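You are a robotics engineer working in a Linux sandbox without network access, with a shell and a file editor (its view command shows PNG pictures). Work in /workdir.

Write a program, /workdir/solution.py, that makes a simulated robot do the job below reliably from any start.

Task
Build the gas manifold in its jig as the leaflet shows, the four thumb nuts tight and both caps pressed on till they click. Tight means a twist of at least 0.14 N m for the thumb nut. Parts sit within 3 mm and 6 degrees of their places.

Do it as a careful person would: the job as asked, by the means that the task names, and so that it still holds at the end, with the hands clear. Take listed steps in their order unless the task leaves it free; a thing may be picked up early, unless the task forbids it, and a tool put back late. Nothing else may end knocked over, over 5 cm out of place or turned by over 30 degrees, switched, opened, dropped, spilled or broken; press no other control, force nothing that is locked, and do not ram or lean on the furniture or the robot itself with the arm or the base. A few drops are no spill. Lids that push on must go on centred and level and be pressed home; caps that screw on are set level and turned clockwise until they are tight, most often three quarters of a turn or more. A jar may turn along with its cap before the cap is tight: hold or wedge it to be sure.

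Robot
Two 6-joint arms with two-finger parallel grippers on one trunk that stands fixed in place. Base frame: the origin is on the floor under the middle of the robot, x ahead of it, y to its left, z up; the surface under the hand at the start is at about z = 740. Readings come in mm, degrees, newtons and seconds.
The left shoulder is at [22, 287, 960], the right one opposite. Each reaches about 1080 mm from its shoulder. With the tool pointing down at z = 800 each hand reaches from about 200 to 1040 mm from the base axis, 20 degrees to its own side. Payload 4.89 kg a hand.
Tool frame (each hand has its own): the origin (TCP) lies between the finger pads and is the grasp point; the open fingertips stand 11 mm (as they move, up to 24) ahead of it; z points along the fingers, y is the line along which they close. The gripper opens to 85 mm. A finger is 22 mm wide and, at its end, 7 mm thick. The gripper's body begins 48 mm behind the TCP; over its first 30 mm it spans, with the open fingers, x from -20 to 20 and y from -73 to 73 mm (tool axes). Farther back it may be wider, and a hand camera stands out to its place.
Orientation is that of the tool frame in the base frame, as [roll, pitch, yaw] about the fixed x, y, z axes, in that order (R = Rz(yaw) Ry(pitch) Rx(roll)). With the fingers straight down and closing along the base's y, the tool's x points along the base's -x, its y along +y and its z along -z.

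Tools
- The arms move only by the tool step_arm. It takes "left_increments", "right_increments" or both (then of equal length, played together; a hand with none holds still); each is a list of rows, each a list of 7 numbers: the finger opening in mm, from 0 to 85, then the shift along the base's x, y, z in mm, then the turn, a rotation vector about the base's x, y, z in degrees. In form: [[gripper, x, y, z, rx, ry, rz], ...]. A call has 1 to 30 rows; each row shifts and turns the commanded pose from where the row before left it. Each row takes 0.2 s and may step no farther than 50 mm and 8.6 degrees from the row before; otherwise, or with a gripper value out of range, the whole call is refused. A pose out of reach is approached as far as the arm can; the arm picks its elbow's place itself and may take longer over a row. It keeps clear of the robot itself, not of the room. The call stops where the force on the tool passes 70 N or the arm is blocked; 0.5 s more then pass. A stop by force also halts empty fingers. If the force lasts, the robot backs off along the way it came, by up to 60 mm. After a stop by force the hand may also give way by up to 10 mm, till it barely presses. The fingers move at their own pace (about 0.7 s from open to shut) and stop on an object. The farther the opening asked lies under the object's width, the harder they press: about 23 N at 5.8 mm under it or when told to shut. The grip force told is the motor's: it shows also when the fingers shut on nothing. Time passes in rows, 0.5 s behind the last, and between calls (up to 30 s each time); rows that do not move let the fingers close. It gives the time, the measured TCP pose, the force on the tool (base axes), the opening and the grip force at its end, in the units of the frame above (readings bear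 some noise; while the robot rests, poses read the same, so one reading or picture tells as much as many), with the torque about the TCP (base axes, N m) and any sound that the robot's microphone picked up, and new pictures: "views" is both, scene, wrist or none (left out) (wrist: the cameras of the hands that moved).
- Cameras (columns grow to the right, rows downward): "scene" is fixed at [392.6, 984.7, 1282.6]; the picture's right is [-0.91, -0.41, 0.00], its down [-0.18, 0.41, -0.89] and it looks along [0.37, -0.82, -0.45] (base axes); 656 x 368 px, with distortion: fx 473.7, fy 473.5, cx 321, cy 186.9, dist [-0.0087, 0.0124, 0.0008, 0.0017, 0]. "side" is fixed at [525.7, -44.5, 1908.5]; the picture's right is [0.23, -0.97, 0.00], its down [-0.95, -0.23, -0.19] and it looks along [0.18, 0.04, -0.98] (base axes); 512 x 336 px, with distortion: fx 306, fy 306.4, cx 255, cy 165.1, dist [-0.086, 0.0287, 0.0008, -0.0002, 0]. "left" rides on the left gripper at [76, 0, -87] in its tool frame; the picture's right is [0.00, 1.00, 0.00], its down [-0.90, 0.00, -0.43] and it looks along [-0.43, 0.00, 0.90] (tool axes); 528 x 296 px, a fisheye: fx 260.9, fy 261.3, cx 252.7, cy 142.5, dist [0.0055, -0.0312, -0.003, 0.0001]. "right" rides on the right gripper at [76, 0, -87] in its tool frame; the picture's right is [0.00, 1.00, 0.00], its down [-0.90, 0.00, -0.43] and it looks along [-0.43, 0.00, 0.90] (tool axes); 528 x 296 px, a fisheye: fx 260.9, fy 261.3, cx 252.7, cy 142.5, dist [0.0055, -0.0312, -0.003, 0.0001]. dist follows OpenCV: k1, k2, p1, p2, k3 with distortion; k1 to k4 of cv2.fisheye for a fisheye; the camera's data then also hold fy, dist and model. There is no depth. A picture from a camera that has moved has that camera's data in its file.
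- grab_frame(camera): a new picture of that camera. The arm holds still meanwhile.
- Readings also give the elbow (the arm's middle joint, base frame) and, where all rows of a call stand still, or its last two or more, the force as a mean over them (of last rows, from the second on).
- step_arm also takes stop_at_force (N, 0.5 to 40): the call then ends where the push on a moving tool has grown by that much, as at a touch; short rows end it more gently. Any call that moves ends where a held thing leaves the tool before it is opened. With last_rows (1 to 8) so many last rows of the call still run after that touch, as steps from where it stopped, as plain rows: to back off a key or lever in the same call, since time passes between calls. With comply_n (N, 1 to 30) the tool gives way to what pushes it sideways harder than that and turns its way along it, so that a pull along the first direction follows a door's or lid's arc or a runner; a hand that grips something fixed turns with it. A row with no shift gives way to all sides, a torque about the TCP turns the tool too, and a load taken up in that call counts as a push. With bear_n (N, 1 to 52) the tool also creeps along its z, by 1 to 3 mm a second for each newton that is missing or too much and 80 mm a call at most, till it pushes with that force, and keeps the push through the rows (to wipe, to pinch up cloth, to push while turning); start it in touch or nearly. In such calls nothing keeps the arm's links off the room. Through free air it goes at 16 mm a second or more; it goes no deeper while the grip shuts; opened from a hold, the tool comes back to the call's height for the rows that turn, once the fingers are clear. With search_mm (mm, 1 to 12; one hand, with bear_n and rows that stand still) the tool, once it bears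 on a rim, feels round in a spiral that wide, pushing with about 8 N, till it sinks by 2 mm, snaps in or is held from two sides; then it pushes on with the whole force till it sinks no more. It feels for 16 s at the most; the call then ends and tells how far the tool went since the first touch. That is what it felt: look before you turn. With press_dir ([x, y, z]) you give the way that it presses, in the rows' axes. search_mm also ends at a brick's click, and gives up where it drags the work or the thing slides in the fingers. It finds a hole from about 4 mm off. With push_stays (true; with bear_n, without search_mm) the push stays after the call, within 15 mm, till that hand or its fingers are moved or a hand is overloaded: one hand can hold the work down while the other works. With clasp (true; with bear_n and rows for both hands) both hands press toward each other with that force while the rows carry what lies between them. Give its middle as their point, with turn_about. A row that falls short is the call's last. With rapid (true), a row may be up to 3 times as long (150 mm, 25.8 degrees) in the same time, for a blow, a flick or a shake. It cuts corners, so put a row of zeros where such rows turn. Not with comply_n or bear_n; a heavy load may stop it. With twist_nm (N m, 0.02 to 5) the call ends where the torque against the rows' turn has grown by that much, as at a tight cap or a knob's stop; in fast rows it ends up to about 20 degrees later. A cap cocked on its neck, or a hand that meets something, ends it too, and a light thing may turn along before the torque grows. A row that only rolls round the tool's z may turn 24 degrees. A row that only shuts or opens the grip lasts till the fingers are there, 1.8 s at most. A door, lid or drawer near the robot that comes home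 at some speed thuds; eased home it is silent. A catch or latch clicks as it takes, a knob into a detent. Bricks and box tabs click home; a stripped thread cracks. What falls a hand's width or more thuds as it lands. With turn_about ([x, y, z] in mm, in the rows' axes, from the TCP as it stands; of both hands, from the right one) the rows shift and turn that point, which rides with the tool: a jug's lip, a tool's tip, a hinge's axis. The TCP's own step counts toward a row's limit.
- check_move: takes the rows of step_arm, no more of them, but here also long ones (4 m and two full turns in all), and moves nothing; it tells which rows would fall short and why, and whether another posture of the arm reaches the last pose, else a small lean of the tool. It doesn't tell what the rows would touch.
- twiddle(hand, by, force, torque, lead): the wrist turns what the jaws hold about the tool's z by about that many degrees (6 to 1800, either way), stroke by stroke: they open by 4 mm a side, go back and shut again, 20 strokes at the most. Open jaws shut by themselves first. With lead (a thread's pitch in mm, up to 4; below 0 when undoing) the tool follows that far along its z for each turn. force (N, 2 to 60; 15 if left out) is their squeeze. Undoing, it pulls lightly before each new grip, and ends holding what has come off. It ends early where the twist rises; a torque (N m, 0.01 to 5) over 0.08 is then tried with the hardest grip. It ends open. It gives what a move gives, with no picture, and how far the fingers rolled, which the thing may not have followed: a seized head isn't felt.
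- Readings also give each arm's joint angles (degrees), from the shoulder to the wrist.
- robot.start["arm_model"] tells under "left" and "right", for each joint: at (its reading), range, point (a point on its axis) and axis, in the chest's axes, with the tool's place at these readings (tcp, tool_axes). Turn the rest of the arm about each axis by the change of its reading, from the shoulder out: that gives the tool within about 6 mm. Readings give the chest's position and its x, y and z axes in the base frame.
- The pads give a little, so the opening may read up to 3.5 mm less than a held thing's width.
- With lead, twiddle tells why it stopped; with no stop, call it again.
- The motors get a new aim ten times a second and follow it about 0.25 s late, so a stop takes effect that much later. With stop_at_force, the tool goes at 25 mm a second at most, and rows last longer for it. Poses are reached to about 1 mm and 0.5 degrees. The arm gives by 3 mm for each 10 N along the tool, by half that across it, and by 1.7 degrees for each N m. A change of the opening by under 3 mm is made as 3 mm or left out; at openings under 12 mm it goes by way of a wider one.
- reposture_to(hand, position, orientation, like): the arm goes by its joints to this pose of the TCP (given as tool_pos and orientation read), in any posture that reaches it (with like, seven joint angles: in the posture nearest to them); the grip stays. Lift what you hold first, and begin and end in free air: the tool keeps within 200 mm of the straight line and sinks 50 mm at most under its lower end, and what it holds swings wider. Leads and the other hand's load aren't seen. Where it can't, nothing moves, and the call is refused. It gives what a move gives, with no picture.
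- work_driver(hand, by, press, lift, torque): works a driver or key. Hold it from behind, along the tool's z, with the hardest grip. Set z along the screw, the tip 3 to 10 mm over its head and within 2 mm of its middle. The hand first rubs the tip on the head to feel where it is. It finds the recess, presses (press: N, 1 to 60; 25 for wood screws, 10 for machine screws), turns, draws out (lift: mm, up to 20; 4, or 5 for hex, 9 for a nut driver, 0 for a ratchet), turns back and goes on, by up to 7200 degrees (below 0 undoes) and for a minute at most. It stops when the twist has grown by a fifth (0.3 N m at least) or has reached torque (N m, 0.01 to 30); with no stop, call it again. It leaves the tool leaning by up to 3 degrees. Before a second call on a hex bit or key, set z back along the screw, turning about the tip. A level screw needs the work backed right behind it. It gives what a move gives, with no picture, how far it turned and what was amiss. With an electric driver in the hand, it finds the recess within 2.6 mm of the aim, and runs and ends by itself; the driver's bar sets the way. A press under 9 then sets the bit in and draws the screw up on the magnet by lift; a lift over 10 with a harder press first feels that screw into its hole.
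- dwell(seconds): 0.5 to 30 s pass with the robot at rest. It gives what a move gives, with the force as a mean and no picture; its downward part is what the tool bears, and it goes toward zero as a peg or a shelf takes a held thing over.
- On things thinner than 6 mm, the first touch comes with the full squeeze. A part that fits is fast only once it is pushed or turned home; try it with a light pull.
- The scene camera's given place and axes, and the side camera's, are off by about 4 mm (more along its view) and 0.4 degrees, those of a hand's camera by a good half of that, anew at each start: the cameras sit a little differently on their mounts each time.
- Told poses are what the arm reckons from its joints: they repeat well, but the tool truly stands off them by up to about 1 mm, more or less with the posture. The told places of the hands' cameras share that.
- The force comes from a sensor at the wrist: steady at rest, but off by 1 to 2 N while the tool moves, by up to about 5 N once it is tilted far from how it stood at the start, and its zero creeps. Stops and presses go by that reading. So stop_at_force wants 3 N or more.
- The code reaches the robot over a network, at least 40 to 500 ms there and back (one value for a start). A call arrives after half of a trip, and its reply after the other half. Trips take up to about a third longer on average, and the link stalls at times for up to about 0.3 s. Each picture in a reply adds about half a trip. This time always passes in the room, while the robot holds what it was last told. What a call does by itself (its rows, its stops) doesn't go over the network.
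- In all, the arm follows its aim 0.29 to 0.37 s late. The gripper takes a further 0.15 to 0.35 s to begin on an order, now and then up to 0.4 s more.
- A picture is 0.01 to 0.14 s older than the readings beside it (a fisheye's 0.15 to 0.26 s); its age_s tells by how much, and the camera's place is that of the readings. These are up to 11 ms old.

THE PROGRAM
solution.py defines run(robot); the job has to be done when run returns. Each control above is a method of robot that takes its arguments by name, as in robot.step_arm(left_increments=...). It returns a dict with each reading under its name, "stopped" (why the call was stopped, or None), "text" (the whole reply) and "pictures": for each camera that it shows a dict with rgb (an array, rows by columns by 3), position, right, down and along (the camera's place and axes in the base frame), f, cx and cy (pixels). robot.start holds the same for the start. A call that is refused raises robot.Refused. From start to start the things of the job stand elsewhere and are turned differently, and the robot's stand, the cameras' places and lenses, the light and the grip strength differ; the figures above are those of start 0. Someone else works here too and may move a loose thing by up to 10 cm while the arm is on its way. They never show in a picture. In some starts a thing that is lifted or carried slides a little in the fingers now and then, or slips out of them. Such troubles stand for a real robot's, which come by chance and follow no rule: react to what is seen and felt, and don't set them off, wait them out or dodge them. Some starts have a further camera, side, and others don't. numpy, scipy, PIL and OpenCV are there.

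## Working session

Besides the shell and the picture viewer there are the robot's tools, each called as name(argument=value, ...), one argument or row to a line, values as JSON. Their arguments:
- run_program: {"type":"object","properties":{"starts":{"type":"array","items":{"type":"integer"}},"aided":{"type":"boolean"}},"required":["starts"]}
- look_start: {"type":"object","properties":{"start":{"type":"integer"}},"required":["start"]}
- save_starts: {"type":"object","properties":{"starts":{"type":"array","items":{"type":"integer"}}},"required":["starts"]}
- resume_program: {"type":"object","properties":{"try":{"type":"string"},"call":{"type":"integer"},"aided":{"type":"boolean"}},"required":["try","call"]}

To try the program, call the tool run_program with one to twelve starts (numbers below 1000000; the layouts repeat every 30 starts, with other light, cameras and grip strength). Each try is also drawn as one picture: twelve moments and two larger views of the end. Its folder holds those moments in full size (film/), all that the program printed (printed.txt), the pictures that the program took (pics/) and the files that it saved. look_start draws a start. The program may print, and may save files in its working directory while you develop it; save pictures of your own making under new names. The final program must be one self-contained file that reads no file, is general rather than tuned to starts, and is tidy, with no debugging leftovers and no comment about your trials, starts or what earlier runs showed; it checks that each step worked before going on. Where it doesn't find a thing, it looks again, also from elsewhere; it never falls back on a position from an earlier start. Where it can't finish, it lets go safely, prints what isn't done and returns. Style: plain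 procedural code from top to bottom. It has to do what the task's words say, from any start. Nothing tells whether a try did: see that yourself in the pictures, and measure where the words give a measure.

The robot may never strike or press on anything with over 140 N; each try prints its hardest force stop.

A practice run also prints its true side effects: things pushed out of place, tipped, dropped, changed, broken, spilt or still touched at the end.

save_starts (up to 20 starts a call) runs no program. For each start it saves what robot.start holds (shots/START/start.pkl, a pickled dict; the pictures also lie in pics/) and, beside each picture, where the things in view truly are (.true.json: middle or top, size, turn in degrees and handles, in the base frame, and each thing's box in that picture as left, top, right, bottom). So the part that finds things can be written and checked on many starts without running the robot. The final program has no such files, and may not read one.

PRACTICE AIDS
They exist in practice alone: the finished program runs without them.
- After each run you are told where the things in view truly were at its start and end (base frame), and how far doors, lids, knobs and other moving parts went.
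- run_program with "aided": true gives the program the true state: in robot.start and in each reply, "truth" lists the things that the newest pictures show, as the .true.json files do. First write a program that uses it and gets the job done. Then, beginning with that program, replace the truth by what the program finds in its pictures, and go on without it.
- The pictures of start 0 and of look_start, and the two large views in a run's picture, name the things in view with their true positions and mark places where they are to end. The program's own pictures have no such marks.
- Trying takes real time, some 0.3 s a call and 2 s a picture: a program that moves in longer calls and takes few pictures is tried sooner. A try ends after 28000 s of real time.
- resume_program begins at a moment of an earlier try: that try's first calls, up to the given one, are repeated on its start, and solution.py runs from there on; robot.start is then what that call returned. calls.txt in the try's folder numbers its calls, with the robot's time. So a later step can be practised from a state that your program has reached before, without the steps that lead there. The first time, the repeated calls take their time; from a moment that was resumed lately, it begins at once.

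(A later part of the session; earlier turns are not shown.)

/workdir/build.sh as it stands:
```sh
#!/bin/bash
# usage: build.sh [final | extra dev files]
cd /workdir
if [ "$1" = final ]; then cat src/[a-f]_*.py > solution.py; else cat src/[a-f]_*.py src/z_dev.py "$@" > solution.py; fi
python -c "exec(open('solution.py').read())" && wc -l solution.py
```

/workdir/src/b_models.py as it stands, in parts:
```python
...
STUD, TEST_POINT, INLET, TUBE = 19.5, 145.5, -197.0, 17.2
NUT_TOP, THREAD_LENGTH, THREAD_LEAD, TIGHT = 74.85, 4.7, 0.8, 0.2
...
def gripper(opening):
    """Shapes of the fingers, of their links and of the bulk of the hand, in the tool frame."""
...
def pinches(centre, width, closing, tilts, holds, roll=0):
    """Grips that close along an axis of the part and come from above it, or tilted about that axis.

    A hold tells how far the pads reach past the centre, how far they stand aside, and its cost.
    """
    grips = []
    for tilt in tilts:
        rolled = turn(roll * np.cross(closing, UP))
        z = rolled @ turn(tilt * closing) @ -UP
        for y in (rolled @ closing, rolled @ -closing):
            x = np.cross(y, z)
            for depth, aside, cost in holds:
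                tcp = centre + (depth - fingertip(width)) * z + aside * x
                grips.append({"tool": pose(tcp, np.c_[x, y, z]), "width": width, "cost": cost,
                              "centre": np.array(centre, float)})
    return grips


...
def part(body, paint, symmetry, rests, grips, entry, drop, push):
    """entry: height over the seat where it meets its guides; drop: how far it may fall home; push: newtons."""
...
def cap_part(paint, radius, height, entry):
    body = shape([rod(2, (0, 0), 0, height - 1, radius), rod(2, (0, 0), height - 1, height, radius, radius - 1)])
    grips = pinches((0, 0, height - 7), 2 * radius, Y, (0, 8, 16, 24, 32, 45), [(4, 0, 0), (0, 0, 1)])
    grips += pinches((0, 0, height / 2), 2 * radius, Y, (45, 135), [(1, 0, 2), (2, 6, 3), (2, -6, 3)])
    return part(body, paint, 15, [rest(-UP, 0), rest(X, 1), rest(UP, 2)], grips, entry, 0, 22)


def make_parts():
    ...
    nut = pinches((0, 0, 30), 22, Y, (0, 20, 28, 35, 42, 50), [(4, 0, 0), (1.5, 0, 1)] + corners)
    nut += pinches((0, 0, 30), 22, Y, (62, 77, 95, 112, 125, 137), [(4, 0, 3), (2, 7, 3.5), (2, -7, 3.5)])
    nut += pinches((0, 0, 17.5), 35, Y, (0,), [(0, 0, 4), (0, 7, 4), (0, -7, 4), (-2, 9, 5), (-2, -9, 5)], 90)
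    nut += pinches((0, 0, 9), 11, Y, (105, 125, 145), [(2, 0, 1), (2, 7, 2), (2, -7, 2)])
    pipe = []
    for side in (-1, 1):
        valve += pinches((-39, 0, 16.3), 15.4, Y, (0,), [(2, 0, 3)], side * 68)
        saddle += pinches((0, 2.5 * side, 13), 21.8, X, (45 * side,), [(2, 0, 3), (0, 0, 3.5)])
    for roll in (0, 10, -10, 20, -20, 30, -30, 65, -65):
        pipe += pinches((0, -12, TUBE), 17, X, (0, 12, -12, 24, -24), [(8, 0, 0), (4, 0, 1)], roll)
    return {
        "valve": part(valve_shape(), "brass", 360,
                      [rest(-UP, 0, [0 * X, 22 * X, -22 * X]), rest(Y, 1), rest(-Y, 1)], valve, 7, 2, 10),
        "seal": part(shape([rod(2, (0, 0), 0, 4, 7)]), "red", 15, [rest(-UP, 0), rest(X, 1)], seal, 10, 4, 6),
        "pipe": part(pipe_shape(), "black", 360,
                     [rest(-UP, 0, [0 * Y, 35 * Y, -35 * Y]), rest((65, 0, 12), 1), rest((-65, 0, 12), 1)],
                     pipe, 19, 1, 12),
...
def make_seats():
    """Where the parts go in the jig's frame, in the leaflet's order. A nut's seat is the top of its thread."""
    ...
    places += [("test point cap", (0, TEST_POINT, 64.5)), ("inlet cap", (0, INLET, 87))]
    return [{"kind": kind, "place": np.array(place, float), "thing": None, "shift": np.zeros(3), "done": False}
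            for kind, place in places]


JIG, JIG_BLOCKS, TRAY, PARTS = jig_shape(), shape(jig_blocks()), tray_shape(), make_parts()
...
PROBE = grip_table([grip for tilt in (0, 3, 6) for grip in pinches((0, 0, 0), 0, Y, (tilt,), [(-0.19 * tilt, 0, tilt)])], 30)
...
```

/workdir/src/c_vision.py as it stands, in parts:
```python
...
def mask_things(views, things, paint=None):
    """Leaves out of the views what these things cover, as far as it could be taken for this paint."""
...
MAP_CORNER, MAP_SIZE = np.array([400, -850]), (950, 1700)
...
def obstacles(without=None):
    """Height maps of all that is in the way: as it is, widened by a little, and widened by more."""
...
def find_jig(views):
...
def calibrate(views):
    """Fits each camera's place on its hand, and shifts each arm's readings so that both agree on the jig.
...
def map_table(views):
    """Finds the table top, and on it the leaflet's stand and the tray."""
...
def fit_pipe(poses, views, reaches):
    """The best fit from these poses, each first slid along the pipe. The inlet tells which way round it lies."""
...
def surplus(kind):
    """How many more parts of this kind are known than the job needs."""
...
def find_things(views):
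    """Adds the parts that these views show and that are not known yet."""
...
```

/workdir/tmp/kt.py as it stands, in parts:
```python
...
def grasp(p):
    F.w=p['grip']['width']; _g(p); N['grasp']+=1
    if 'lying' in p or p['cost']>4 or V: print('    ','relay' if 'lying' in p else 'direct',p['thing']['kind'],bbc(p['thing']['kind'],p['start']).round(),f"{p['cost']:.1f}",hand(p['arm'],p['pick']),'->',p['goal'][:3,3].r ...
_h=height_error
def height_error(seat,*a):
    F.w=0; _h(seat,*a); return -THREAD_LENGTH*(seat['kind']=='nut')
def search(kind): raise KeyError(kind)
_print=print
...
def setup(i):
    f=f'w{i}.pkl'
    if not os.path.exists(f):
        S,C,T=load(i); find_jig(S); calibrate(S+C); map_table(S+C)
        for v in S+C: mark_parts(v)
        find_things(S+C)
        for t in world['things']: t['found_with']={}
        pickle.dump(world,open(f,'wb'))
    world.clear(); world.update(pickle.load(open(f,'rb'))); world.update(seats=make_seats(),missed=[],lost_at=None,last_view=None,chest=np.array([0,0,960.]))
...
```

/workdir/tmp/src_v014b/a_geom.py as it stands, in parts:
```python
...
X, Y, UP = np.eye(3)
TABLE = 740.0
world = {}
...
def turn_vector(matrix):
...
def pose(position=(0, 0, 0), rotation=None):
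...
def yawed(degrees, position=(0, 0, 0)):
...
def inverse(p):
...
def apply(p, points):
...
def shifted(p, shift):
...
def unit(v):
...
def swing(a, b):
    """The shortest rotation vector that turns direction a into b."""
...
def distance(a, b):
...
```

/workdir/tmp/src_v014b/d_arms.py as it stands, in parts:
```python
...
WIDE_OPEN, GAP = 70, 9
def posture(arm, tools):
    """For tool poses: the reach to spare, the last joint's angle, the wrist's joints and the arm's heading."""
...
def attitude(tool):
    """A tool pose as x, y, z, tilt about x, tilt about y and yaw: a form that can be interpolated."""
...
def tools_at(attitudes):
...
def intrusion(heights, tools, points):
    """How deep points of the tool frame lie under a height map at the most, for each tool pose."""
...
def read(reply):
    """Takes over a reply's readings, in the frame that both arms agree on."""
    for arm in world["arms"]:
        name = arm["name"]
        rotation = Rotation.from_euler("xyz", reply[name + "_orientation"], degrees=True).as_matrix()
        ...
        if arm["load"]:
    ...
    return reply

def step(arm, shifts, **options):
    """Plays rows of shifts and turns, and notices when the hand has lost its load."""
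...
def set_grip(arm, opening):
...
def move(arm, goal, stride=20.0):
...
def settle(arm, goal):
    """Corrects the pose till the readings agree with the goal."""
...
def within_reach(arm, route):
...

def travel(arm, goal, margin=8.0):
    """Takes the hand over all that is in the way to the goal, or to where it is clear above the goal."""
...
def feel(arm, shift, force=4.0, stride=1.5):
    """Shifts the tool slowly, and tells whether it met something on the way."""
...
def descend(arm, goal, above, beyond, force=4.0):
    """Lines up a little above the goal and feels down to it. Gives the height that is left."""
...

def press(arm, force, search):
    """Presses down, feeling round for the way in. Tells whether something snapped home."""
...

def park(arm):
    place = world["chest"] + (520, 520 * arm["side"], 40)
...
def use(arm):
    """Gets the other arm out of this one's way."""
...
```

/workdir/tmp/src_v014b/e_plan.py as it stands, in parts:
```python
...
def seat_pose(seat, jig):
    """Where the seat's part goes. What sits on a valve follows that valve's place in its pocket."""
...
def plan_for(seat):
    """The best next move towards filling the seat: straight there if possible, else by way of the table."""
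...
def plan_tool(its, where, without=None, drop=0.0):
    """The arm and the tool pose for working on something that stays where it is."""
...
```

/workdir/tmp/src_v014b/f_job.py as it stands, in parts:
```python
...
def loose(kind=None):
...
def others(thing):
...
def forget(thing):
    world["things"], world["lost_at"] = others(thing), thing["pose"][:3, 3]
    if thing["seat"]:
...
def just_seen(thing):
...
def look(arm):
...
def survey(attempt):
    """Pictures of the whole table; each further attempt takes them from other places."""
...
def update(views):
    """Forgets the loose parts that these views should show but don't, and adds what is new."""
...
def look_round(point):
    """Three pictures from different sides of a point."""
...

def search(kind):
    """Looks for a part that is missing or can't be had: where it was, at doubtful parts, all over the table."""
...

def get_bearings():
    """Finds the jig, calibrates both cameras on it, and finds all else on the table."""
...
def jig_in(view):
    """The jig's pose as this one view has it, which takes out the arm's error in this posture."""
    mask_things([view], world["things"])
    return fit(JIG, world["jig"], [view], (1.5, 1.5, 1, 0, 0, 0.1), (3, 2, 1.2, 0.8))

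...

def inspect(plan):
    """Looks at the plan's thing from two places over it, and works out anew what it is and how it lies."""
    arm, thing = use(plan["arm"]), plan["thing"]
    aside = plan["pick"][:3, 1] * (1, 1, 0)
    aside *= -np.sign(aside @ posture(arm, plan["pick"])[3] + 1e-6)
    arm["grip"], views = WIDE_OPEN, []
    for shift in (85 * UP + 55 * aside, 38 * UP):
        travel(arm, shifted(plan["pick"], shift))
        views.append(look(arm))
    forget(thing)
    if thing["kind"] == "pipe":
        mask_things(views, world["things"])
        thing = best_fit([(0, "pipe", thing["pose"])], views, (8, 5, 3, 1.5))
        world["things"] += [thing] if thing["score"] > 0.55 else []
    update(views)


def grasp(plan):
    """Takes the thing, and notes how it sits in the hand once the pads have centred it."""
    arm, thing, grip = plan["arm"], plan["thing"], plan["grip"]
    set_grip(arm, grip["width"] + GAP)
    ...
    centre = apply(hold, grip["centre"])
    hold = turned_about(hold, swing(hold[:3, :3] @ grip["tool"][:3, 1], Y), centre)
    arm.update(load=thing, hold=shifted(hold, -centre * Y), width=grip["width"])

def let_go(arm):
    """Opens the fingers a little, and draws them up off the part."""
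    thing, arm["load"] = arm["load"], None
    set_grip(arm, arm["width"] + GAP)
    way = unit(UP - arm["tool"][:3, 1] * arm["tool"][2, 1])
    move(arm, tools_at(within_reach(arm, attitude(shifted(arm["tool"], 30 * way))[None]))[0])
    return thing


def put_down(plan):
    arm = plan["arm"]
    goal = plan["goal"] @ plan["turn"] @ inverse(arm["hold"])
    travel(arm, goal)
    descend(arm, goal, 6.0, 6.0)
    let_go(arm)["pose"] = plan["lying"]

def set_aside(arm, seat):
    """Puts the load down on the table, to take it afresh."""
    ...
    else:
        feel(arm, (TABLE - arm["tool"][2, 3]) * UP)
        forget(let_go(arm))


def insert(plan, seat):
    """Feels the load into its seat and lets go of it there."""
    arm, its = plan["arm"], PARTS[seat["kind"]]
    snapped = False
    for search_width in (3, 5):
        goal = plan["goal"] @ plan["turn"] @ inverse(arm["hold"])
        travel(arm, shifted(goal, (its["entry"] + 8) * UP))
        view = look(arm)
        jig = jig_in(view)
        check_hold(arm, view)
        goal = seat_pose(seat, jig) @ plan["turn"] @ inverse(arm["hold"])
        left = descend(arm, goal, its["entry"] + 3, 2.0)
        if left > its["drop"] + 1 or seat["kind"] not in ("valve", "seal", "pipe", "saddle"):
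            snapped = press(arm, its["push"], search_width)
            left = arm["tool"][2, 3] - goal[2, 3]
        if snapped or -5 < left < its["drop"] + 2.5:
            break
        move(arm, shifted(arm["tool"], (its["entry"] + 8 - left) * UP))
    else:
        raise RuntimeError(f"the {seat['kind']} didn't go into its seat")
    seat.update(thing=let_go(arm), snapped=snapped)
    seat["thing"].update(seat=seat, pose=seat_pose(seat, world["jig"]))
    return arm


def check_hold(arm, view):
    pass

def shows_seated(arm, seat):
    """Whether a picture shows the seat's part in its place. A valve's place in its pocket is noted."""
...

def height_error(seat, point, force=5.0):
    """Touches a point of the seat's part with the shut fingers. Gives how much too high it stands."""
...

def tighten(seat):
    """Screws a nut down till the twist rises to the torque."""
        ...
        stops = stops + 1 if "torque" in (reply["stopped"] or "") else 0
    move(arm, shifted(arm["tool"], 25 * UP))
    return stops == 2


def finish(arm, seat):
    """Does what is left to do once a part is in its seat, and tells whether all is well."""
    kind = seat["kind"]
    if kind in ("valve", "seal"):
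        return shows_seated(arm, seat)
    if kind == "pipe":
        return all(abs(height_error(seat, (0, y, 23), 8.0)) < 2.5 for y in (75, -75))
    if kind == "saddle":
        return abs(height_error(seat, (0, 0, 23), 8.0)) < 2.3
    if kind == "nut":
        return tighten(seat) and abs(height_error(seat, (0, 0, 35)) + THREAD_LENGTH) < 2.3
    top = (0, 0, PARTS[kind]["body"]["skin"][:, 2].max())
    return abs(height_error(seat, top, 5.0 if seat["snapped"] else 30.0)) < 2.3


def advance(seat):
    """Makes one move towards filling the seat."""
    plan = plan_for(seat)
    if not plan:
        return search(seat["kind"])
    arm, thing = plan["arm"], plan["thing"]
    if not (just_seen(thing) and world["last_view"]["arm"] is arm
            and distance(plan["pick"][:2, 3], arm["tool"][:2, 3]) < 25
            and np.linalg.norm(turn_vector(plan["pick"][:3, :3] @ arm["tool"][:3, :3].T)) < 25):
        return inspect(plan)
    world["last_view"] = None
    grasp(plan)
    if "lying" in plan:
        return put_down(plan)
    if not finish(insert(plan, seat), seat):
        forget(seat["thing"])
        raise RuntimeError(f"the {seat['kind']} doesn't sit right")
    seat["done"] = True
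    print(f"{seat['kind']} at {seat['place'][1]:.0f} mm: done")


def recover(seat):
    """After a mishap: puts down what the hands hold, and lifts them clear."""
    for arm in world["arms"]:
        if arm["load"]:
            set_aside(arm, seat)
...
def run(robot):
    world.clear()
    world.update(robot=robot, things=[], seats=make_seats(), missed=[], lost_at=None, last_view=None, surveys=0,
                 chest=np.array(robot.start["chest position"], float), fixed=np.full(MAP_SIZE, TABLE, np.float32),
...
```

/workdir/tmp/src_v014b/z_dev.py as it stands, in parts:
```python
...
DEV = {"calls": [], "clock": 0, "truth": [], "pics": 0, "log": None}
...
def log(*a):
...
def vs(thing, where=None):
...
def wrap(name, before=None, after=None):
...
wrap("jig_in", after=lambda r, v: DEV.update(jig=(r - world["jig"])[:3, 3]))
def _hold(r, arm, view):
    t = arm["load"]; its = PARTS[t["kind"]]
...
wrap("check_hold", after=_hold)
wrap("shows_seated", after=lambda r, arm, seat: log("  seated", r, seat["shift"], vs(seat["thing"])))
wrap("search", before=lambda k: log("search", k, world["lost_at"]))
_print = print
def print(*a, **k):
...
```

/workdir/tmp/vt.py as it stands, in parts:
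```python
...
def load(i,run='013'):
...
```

View /workdir/tmp/a.png

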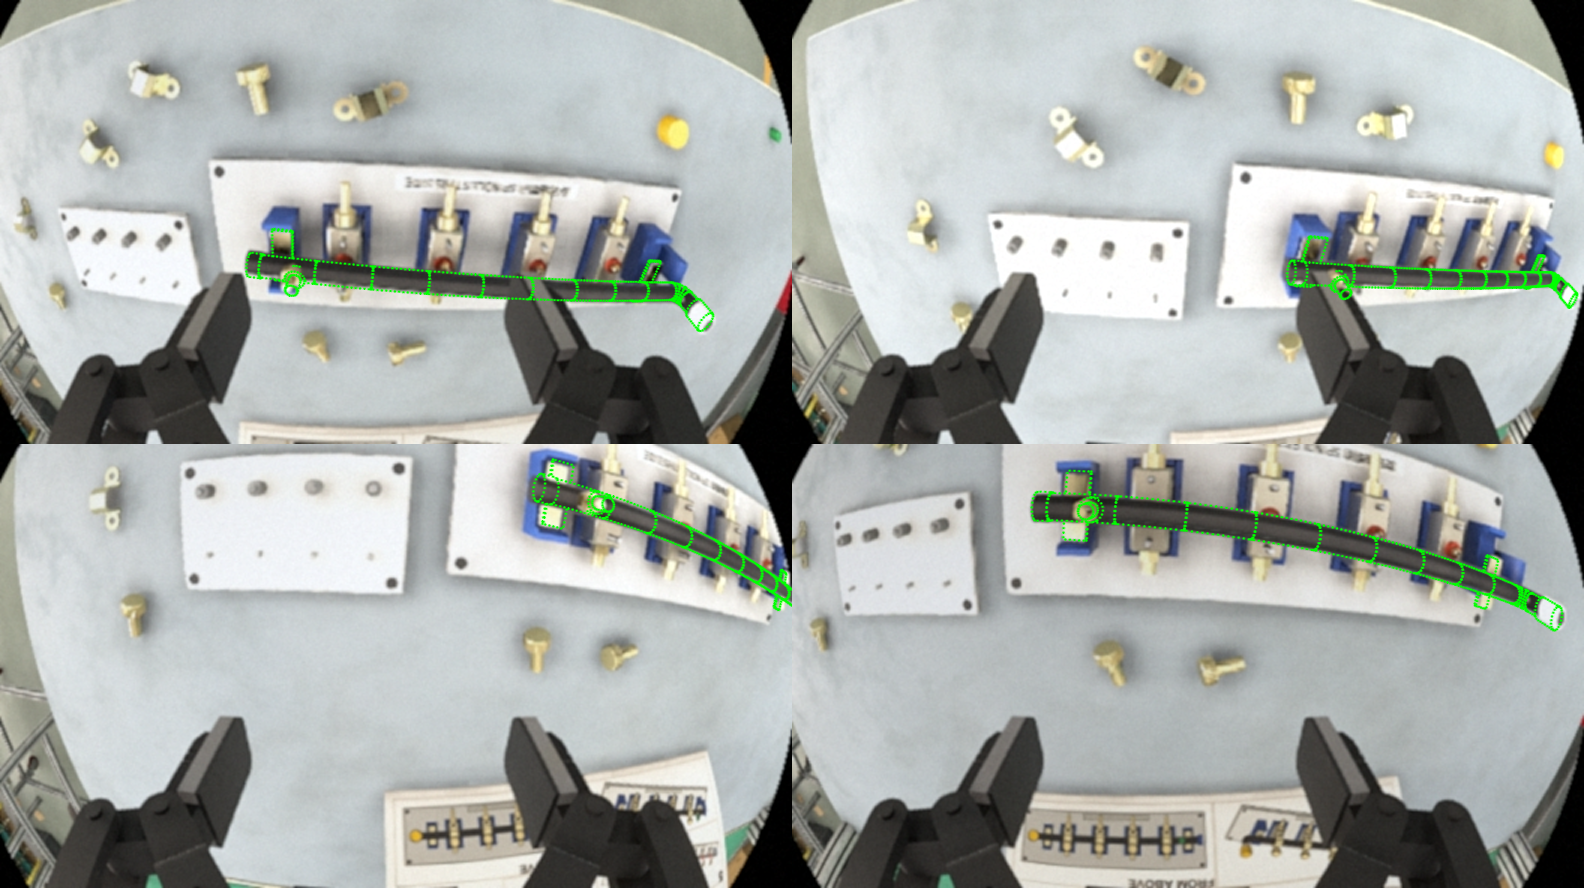

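```bash
cd /workdir; python - <<'EOF'
def sub(p,a,b,n=1):
    s=open(p).read(); assert s.count(a)>=1,(p,a); assert n==0 or s.count(a)==n,(p,a,s.count(a)); open(p,'w').write(s.replace(a,b))
def between(p,a,b,new):
    s=open(p).read(); i=s.index(a); j=s.index(b,i) if b else len(s); open(p,'w').write(s[:i]+new+s[j:])
B,C,D,E,F=['src/'+f for f in ('b_models.py','c_vision.py','d_arms.py','e_plan.py','f_job.py')]
sub(B,'''                              "centre": np.array(centre, float)})''','''                              "centre": np.array(centre, float), "face": y})''')
sub(B,'''    for roll in (0, 10, -10, 20, -20, 30, -30, 65, -65):''','''    for roll in (12, -12, 24, -24):
        valve += [dict(grip, face=np.sign(grip["face"][1]) * Y)
                  for grip in pinches((0, 0, 17), 26.5, Y, (0, 15, -15, 30, -30), [(4, 0, 3)], roll)]
    for roll in (0, 10, -10, 20, -20, 30, -30, 65, -65):''')
sub(B,'grips, entry, 0, 22)','grips, entry, 0, 26)')
sub(B,'''"shift": np.zeros(3), "done": False}
            for kind, place in places]''','''"shift": np.zeros(3),
             "searches": 0, "done": False} for kind, place in places]''')
sub(D,'''    """Takes over a reply's readings, in the frame that both arms agree on."""
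''','''    """Takes over a reply's readings, in the frame that both arms agree on."""
    world["clicked"] |= any(sound in str(reply.get("heard")) for sound in ("snap", "click"))
''')
between(D,'def press(','def park','''def press(arm, force, **search):
    step(arm, np.zeros((4, 6)), bear_n=force, press_dir=[0, 0, -1], **search)


''')
sub(F,'''world["things"], world["lost_at"] = others(thing), thing["pose"][:3, 3]''','''world["things"], world["lost"] = others(thing), thing''')
between(F,'def search(','def get_bearings','''def search(seat):
    """Looks for a part that is missing or can't be had: where it was, at doubtful parts, all over the table."""
    kind = seat["kind"]
    doubtful = [thing for thing in loose() if not thing.get("checked") and (thing["kind"] == kind or (
        PARTS[thing["kind"]]["paint"] == PARTS[kind]["paint"] and (thing["score"] < 0.72 or surplus(thing["kind"]) > 0)))]
    if doubtful and not world["lost"] and seat["searches"] != 1:
        forget(min(doubtful, key=lambda thing: thing["score"]))
    if world["lost"] and kind != "pipe":
        look_round(world["lost"]["pose"][:3, 3])
    elif seat["searches"] % 3 == 2 and kind != "pipe":
        for y in (-150, 0, 150):
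            look_round(apply(world["jig"], y * Y))
    else:
        world["surveys"] += 1
        views = survey(world["surveys"])
        for thing in loose():
            forget(thing)
        find_things(views)
    world["lost"] = None
    seat["searches"] += 1


''')
between(F,'def inspect(','def grasp','''def inspect(plan):
    """Looks at the plan's thing from over it and from aside, and works out anew what it is and how it lies."""
    arm, thing = use(plan["arm"]), plan["thing"]
    aside = plan["pick"][:3, 1] * (1, 1, 0)
    aside *= -np.sign(aside @ posture(arm, plan["pick"])[3] + 1e-6)
    along = thing["pose"][:3, 1] * (1, 1, 0)
    shifts = [130 * along, -130 * along] if thing["kind"] == "pipe" else [0 * along]
    arm["grip"], views = WIDE_OPEN, []
    for shift in [85 * UP + 55 * aside + shift for shift in shifts] + [38 * UP]:
        travel(arm, shifted(plan["pick"], shift))
        views.append(look(arm))
    forget(thing)
    if thing["kind"] == "pipe":
        mask_things(views, world["things"])
        thing = fit_pipe([thing["pose"], thing["pose"] @ yawed(180)], views, (8, 5, 3, 1.5))
        world["things"] += [thing] if thing["score"] > 0.52 else []
    update(views)


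''')
sub(F,'swing(hold[:3, :3] @ grip["tool"][:3, 1], Y)','swing(hold[:3, :3] @ grip["face"], Y)')
between(F,'def insert(','def shows_seated','''def insert(plan, seat):
    """Feels the load into its seat and lets go of it there. The fingers may land before the part does."""
    arm, its = plan["arm"], PARTS[seat["kind"]]
    tool = plan["turn"] @ inverse(arm["hold"])
    landing = max(intrusion(obstacles(arm["load"])[0], (plan["goal"] @ tool)[None],
                            gripper(round(arm["width"]))["tips"])[0], 0)
    world["clicked"] = False
    for width in (3, 5):
        travel(arm, shifted(plan["goal"] @ tool, (its["entry"] + 8) * UP))
        goal = seat_pose(seat, jig_in(look(arm))) @ tool
        left = descend(arm, goal, its["entry"] + 3, 2.0)
        if left > landing + 2.5:
            press(arm, its["push"], search_mm=width)
            left = arm["tool"][2, 3] - goal[2, 3]
        if world["clicked"] and "cap" in seat["kind"] or -5 < left < max(landing, its["drop"]) + 2.5:
            break
        move(arm, shifted(arm["tool"], (its["entry"] + 8 - left) * UP))
    else:
        raise RuntimeError(f"the {seat['kind']} didn't go into its seat")
    if "cap" in seat["kind"] and not world["clicked"]:
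        press(arm, its["push"])
    seat["thing"] = let_go(arm)
    seat["thing"].update(seat=seat, pose=seat_pose(seat, world["jig"]))


''')
between(F,'def height_error(','def tighten','''def height_error(seat, point, push=0):
    """Touches a point of the seat's part with the shut fingers, after a push on it. Gives how high it stands."""
    arm, goal = plan_tool(PROBE, seat_pose(seat, world["jig"]) @ pose(point), drop=1.5)
    arm["grip"] = 0
    travel(arm, shifted(goal, 14 * UP))
    goal = shifted(goal, (jig_in(look(arm)) - world["jig"])[:3, 3])
    left = descend(arm, goal, 6.0, 4.0, 6.0)
    if push and left > -3:
        press(arm, push)
        left = descend(arm, goal, 6.0, 4.0, 6.0)
    move(arm, shifted(arm["tool"], 12 * UP))
    return left


''')
between(F,'def finish(',None,'''def finish(arm, seat):
    """Does what is left to do once a part is in its seat, and tells whether all is well."""
    kind = seat["kind"]
    if kind in ("valve", "seal"):
        return shows_seated(arm, seat)
    if kind == "pipe":
        return all(abs(height_error(seat, (0, y, TUBE + 8.2))) < 2.5 for y in (75, -75))
    top = PARTS[kind]["body"]["skin"][:, 2].max() * UP
    if kind == "saddle":
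        return abs(height_error(seat, top)) < 2.5 or abs(height_error(seat, top, 15)) < 2.5
    if kind == "nut":
        return tighten(seat) and abs(height_error(seat, top) + THREAD_LENGTH) < 2.5
    return abs(height_error(seat, top, 0 if world["clicked"] else 40)) < 2.8 and world["clicked"]


def advance(seat):
    """Makes one move towards filling the seat. A part that has gone missing is looked for first."""
    missing = surplus(seat["kind"]) < 0
    plan = None if missing and seat["searches"] < 2 else plan_for(seat)
    if not plan:
        return search(seat)
    if not missing:
        world["lost"], seat["searches"] = None, 0
    arm, thing = plan["arm"], plan["thing"]
    if not (just_seen(thing) and world["last_view"]["arm"] is arm
            and distance(plan["pick"][:2, 3], arm["tool"][:2, 3]) < 25
            and np.linalg.norm(turn_vector(plan["pick"][:3, :3] @ arm["tool"][:3, :3].T)) < 25):
        return inspect(plan)
    world["last_view"] = None
    grasp(plan)
    if "lying" in plan:
        return put_down(plan)
    insert(plan, seat)
    if not finish(arm, seat):
        raise RuntimeError(f"the {seat['kind']} doesn't sit right")
    seat["done"] = True
    print(f"{seat['kind']} at {seat['place'][1]:.0f} mm: done")


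def recover(seat):
    """After a mishap: puts down what the hands hold, lifts them clear, and no longer trusts the seat."""
    for arm in world["arms"]:
        if arm["load"]:
            set_aside(arm, seat)
        if arm["tool"][2, 3] < TABLE + 120:
            lift(arm, 30 * UP)
    if seat["thing"]:
        forget(seat["thing"])


def succeeds(action, *arguments):
    try:
        action(*arguments)
        return True
    except Exception as mishap:
        print(mishap)
        return False


def fill(seat):
    """Works on one seat till it is done, starting afresh after each mishap."""
    for _ in range(40):
        if not succeeds(advance, seat) and not any(succeeds(recover, seat) for _ in range(3)):
            break
        if seat["done"] or seat["searches"] > 8:
            break
    return seat["done"]


def run(robot):
    world.clear()
    world.update(robot=robot, things=[], seats=make_seats(), missed=[], lost=None, last_view=None, surveys=0,
                 clicked=False, chest=np.array(robot.start["chest position"], float),
                 fixed=np.full(MAP_SIZE, TABLE, np.float32),
                 arms=[{"name": name, "side": side, "offset": np.zeros(3), "bias": np.zeros(3), "mount": np.eye(4),
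                        "table": None, "grip": 85, "load": None} for name, side in (("left", 1), ("right", -1))])
    read(robot.start)
    if succeeds(get_bearings):
        for seat in world["seats"]:
            if not fill(seat):
                break
    for arm in world["arms"]:
        if arm["load"]:
            succeeds(lay_down, arm)
        succeeds(park, arm)
    left = [seat["kind"] for seat in world["seats"] if not seat["done"]]
    print("Not done: " + ", ".join(left) if left else "The manifold is built.")
''')
between(F,'def let_go(','def put_down','''def let_go(arm):
    """Opens the fingers a little, and draws them up off the part."""
    thing, arm["load"] = arm["load"], None
    set_grip(arm, arm["width"] + GAP)
    lift(arm, 30 * unit(UP - arm["tool"][:3, 1] * arm["tool"][2, 1]))
    return thing


def lay_down(arm):
    """Lowers the load onto whatever is under it."""
    feel(arm, (TABLE - arm["tool"][2, 3]) * UP)
    forget(let_go(arm))


''')
sub(F,'''        feel(arm, (TABLE - arm["tool"][2, 3]) * UP)
        forget(let_go(arm))
''','''        lay_down(arm)
''')
sub(F,'(1.5, 1.5, 1, 0, 0, 0.1)','(1.5, 1.5, 0.4, 0, 0, 0.1)')
sub(D,'''def travel(''','''def lift(arm, shift):
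    move(arm, tools_at(within_reach(arm, attitude(shifted(arm["tool"], shift))[None]))[0])


def travel(''')
Z='src/z_dev.py'
between(Z,'def _hold(','wrap("shows_seated"','''def _jig(r, view):
    t = view["arm"]["load"]
    if t: log("  hover jig", DEV["jig"], vs(t))
wrap("jig_in", after=_jig)
def succeeds(action, *arguments):
    try:
        action(*arguments); return True
    except Exception as mishap:
        if isinstance(mishap, SystemError): raise
        if not isinstance(mishap, RuntimeError): log(traceback.format_exc()); print(traceback.format_exc()[-300:])
        print(mishap); return False
''')
sub(Z,'''lambda k: log("search", k, world["lost_at"])''','''lambda k: log("search", k["kind"], k["searches"], world["lost"] and world["lost"]["pose"][:3, 3])''')
sub('tmp/rp.py','lost_at=None','lost=None, clicked=False')
EOF
./build.sh; sed -n 1,40p tmp/vt.py
```

```text
1663 solution.py
import sys,time,pickle,glob
exec(''.join(open(f).read() for f in sorted(glob.glob('/workdir/src/[a-f]_*.py'))))
from show import sheet
np.set_printoptions(precision=2,suppress=True,linewidth=170)
NAME={'manifold pipe':'pipe','stud valve':'valve','spigot seal':'seal','pipe saddle':'saddle','thumb nut':'nut','test point cap':'test point cap','inlet dust cap':'inlet cap'}
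def bbc(kind,where):
    s=PARTS[kind]['body']['skin']; return apply(where,(s.min(0)+s.max(0))/2)
def paint(v,things,s=2):
    im=cv2.resize(v['rgb'][:,:,::-1].copy(),None,fx=s,fy=s,interpolation=cv2.INTER_CUBIC)
    m=cv2.resize((~v['usable']).astype(np.uint8),None,fx=s,fy=s)>0; im[m]=im[m]*.6+(60,0,60)
    for b,w,o in [(b,w,False) for b,w in fixtures()]+[(PARTS[t['kind']]['body'],t['pose'],True) for t in things]:
        p,_=visible_edges(b,apply(inverse(w),v['pose'][:3,3]),o)
        for u in project(v,apply(w,p)):
            u=np.round((u+.5)*s-.5).astype(int)
            if 0<=u[0]<im.shape[1] and 0<=u[1]<im.shape[0]: im[u[1],u[0]]=(0,0,255) if o else (0,255,0)
    return im[::-1,::-1]
def load(i,run='013'):
    world.clear(); world['things']=[]; world['last_view']={}; world['seats']=make_seats(); world['arms']=[dict(name=n,mount=np.eye(4),offset=np.zeros(3),bias=np.zeros(3),table=None,load=None,grip=85,side=1 if n=='left' else -1) for n in('left','right')]
    S=[];C=[];T={}
    for k,L in(('s',S),('c',C)):
      for arm in world['arms']:
        n=arm['name']
        for j in (range(6) if k=='s' else (4,3,0,1,2)):
            d=pickle.load(open(f'/workdir/runs/{run}_start{i}/{n}_{k}{j}.pkl','rb')); l=d['last']
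            arm['tool']=pose(l[n+'_tool_pos'],Rotation.from_euler('xyz',l[n+'_orientation'],degrees=True).as_matrix()); arm['opening']=l[n+'_opening']
            v=make_view(arm,d['pic']); v['rgb']=d['pic']['rgb']; v['tab']=arm['table']; L.append(v)
            for t in d['truth']:
                if t['name'] in NAME: T[t['name'],tuple(t['centre'])]=t
    return S,C,list(T.values())
if __name__=='__main__':
  for i in map(int,sys.argv[1:]):
    t0=time.time(); S,C,T=load(i); t1=time.time()
    ok=find_jig(S); calibrate(S+C); ok2=map_table(S+C); t2=time.time()
    print(i,ok,ok2,end=' ')
    for v in S+C: mark_parts(v)
    find_things(S+C); t3=time.time()
    out=[]
    for t in world['things']:
        c=bbc(t['kind'],t['pose']); m=min(T,key=lambda u:distance(u['centre'],c)); e=c-m['centre']; tilt=angle(t['pose'][:3,2],UP)
        good=NAME[m['name']]==t['kind'] and np.linalg.norm(e)<4.5 and abs(tilt-m['tilt'])<5 or (np.linalg.norm(e)>40 and t['score']>.7 and round(tilt) in (0,78) and t['kind']!='pipe'); m['hit']=distance(m['centre'],c)<15 or m.get('hit')
```

```bash
cd /workdir/tmp; rm -f w*.pkl; python - <<'EOF'
s=open('kt.py').read()
s=s.replace("""        S,C,T=load(i); find_jig(S); calibrate(S+C); map_table(S+C)
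""","""        runs=[d for d in glob.glob(f'/workdir/runs/01[456]_start{i}')]
        if runs:
            G={}; exec('import pickle\\n'+open('rp.py').read().split('NAME=')[1].split('\\n',1)[1].replace('def setup','def setup_r'),globals())
            S=setup_r(os.path.basename(runs[0]))[2]; C=[]
        else:
            S,C,T=load(i); find_jig(S); calibrate(S+C); map_table(S+C)
""")
s=s.replace("lost_at=None","lost=None,clicked=False").replace("def search(kind): raise KeyError(kind)","def search(seat): raise KeyError(seat['kind'])")
s=s.replace("F.w=0; _h(seat,*a);","F.w=0; _h(seat,*a); world['clicked']=True;")
s=s.replace("F.w=p['grip']['width'];","F.w=p['grip']['width'];")
s=s.replace("        pickle.dump(world,open(f,'wb'))","        world['last_view']=None; pickle.dump(world,open(f,'wb'))")
open('kt.py','w').write(s)
EOF
(timeout 570 python kt.py $(seq 0 14) > o1.txt 2>&1 & timeout 570 python kt.py $(seq 15 29) > o2.txt 2>&1; wait); cat o1.txt o2.txt
```

```text
0 [804. 112.]
     direct nut [ 965. -262.  749.] 6.6 r t31 y-65 -> [824.  -0. 785.] r t50 y15
  {'inspect': 19, 'grasp': 19} sim 820 cpu 11 spare 18.9 roll 165
1 [855.  62.]
     direct seal [ 864. -334.  764.] 5.7 r t24 y-15 -> [855. 175. 778.] r t24 y15
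     relay pipe [972. 183. 773.] 18.5 l t20 y-78 -> [992. 142. 753.] l t15 y90
     direct pipe [980. 129. 773.] 4.1 l t16 y89 -> [855.  62. 773.] l t16 y89
     direct nut [ 810. -251.  749.] 4.7 r t28 y-20 -> [875. 100. 785.] r t50 y30
     relay nut [ 988. -309.  749.] 8.9 r t27 y-36 -> [729.  24. 745.] r t27 y60
     relay nut [1027.  -87.  749.] 12.1 r t47 y59 -> [729. -96. 745.] r t47 y60
  {'inspect': 22, 'grasp': 22} sim 936 cpu 24 spare 4.0 roll 157
2 [806.  12.]
     direct saddle [1039. -257.  752.] 5.3 r t30 y-28 -> [ 805. -100.  778.] r t30 y-0
  {'inspect': 19, 'grasp': 19} sim 816 cpu 15 spare 19.4 roll 153
3 [805. 112.]
  {'inspect': 19, 'grasp': 19} sim 820 cpu 10 spare 18.8 roll 155
4 [805. 112.]
   FAIL saddle [   0.  -112.5   38. ] KeyError('saddle') [array([991., -75., 752.])]
     relay nut [ 937. -377.  749.] 8.8 r t27 y33 -> [685. -96. 745.] r t27 y60
  {'inspect': 19, 'grasp': 19} sim 806 cpu 19 spare 5.5 roll 160
5 [805. 162.]
     relay nut [904. 114. 749.] 9.1 l t17 y-29 -> [685.  16. 745.] l t17 y-60
     relay nut [1018. -104.  749.] 9.8 r t27 y43 -> [685. -16. 745.] r t27 y60
  {'inspect': 21, 'grasp': 21} sim 866 cpu 29 spare 13.4 roll 163
6 [805.  62.]
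     direct nut [925.   9. 749.] 6.2 r t31 y-73 -> [825.  24. 785.] r t50 y15
     direct nut [929. -77. 749.] 6.4 r t31 y23 -> [825. -51. 785.] r t50 y-75
  {'inspect': 19, 'grasp': 19} sim 796 cpu 13 spare 4.3 roll 156
7 [805.  62.]
     direct nut [1027. -230.  749.] 7.0 r t31 y-90 -> [825.  25. 785.] r t50 y15
     direct nut [ 868. -345.  757.] 7.1 r t16 y2 -> [825. -50. 785.] r t62 y15
  {'inspect': 19, 'grasp': 19} sim 782 cpu 11 spare 4.2 roll 109
8 [805. 112.]
     relay nut [1008. -160.  749.] 8.8 r t27 y27 -> [685. -96. 745.] r t27 y60
  {'inspect': 20, 'grasp': 20} sim 841 cpu 20 spare 25.2 roll 160
9 [805. 162.]
     direct nut [980. -18. 749.] 4.5 l t50 y102 -> [824.  50. 785.] l t28 y-15
  {'inspect': 19, 'grasp': 19} sim 799 cpu 16 spare 11.2 roll 117
10 [855. 112.]
     direct pipe [1003.  125.  773.] 5.0 l t26 y-88 -> [855. 112. 773.] l t26 y-92
     direct nut [ 754. -124.  749.] 6.3 r t16 y19 -> [874.  74. 785.] r t62 y30
     relay nut [1057. -131.  749.] 14.8 r t46 y22 -> [722. -71. 745.] r t12 y60
  {'inspect': 20, 'grasp': 20} sim 850 cpu 19 spare 4.3 roll 134
11 [805.  12.]
     relay nut [ 943. -231.  749.] 9.1 r t17 y-40 -> [685. -96. 745.] r t17 y60
     relay nut [ 811. -229.  758.] 11.8 r t35 y-45 -> [914. -19. 755.] r t47 y90
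     relay nut [ 894. -228.  758.] 13.0 r t35 y15 -> [914. -99. 755.] r t47 y-90
  {'inspect': 22, 'grasp': 22} sim 921 cpu 31 spare 5.8 roll 123
15 [805.  12.]
     relay nut [ 851. -222.  749.] 13.9 r t19 y94 -> [685. -96. 745.] r t12 y-30
     relay nut [1047. -367.  749.] 13.4 r t23 y-73 -> [685. -96. 745.] r t17 y60
  {'inspect': 21, 'grasp': 21} sim 869 cpu 28 spare 4.0 roll 158
16 [805. 112.]
     direct nut [ 918. -161.  749.] 7.2 r t31 y78 -> [825.  75. 785.] r t50 y30
     relay nut [ 810. -130.  749.] 12.9 l t12 y-85 -> [685. -96. 745.] l t12 y-30
  {'inspect': 20, 'grasp': 20} sim 831 cpu 27 spare 4.1 roll 110
17 [805.  12.]
     direct pipe [964. -60. 773.] 4.2 r t16 y92 -> [805.  12. 773.] r t16 y91
     direct saddle [1024. -310.  751.] 10.4 r t45 y12 -> [ 805. -101.  778.] r t45 y90
     relay nut [ 882. -191.  749.] 12.9 r t12 y1 -> [685. -96. 745.] r t12 y-30
     relay nut [1013. -402.  749.] 8.8 r t27 y-9 -> [685. -96. 745.] r t27 y60
  {'inspect': 21, 'grasp': 21} sim 866 cpu 27 spare 4.0 roll 153
18 [805.  12.]
  {'inspect': 19, 'grasp': 19} sim 821 cpu 13 spare 21.2 roll 153
19 [805. 113.]
     direct pipe [967.  10. 773.] 5.7 l t26 y95 -> [805. 113. 773.] l t26 y-92
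  {'inspect': 19, 'grasp': 19} sim 816 cpu 13 spare 5.5 roll 160
20 [805. 162.]
     relay nut [ 918. -191.  749.] 8.9 r t27 y-40 -> [685. -16. 745.] r t27 y60
     relay nut [893. -26. 758.] 11.9 l t35 y-75 -> [914.  19. 755.] l t47 y90
     relay nut [ 975. -140.  749.] 8.9 r t27 y39 -> [685. -16. 745.] r t27 y60
  {'inspect': 22, 'grasp': 22} sim 890 cpu 31 spare 4.2 roll 163
21 [805.  62.]
     direct pipe [957.  78. 773.] 4.4 l t16 y95 -> [805.  62. 773.] l t16 y-91
  {'inspect': 19, 'grasp': 19} sim 834 cpu 14 spare 7.8 roll 135
22 [805.  63.]
     direct valve [991. 149. 760.] 7.9 l t12 y85 -> [805. -50. 752.] l t12 y-0
     relay nut [ 951. -198.  749.] 8.9 r t27 y42 -> [678. -89. 745.] r t27 y30
  {'inspect': 20, 'grasp': 20} sim 835 cpu 20 spare 4.2 roll 157
23 [805.  12.]
     relay nut [ 941. -256.  749.] 8.8 r t27 y25 -> [685. -96. 745.] r t27 y60
  {'inspect': 20, 'grasp': 20} sim 827 cpu 19 spare 6.9 roll 158
24 [805. 163.]
   FAIL nut [  19.5  -112.5    44.55] KeyError('nut') [array([1061.,  -87.,  749.])]
  {'inspect': 18, 'grasp': 18} sim 748 cpu 12 spare 12.1 roll 163
25 [806.  63.]
     relay nut [895. -56. 749.] 8.8 l t27 y-16 -> [685. -64. 745.] l t27 y-60
  {'inspect': 20, 'grasp': 20} sim 853 cpu 24 spare 23.3 roll 106
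26 [855.  62.]
     direct valve [969. 491. 760.] 7.3 l t12 y154 -> [855. -50. 752.] l t12 y-0
     direct seal [ 863. -295.  764.] 5.7 r t24 y-0 -> [855. 175. 778.] r t24 y15
     relay pipe [994. -35. 773.] 14.0 r t23 y89 -> [738. 258. 740.] r t23 y92
   FAIL nut [  19.5  -112.5    44.55] KeyError('nut') [array([ 918., -319.,  749.])]
  {'inspect': 19, 'grasp': 19} sim 797 cpu 12 spare -0.9 roll 144
```

```bash
cd /workdir; python - <<'EOF'
p='src/f_job.py'; s=open(p).read()
s=s.replace('''        return False
    turned, stops = 0.0, 0
    while stops < 2 and turned < 360 * (THREAD_LENGTH / THREAD_LEAD + 3):
        settle(arm, shifted(goal, -min(turned / 360 * THREAD_LEAD, THREAD_LENGTH) * UP))
''','''        return False
    set_grip(arm, 0)
    there, arm["grip"] = abs(arm["opening"] - 22) < 4, 22 + GAP + 2
    turned, stops = 0.0, 0
    while there and stops < 2 and turned < 360 * (THREAD_LENGTH / THREAD_LEAD + 3):
        if turned:
            settle(arm, shifted(goal, -min(turned / 360 * THREAD_LEAD, THREAD_LENGTH) * UP))
''').replace('''    move(arm, shifted(arm["tool"], 25 * UP))
    return stops == 2''','''    set_grip(arm, arm["grip"])
    lift(arm, 25 * UP)
    return stops == 2''')
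open(p,'w').write(s)
EOF
./build.sh; cd tmp; (nohup python kt.py 12 13 14 27 28 29 > o1.txt 2>&1 &)
```

```text
1667 solution.py
```

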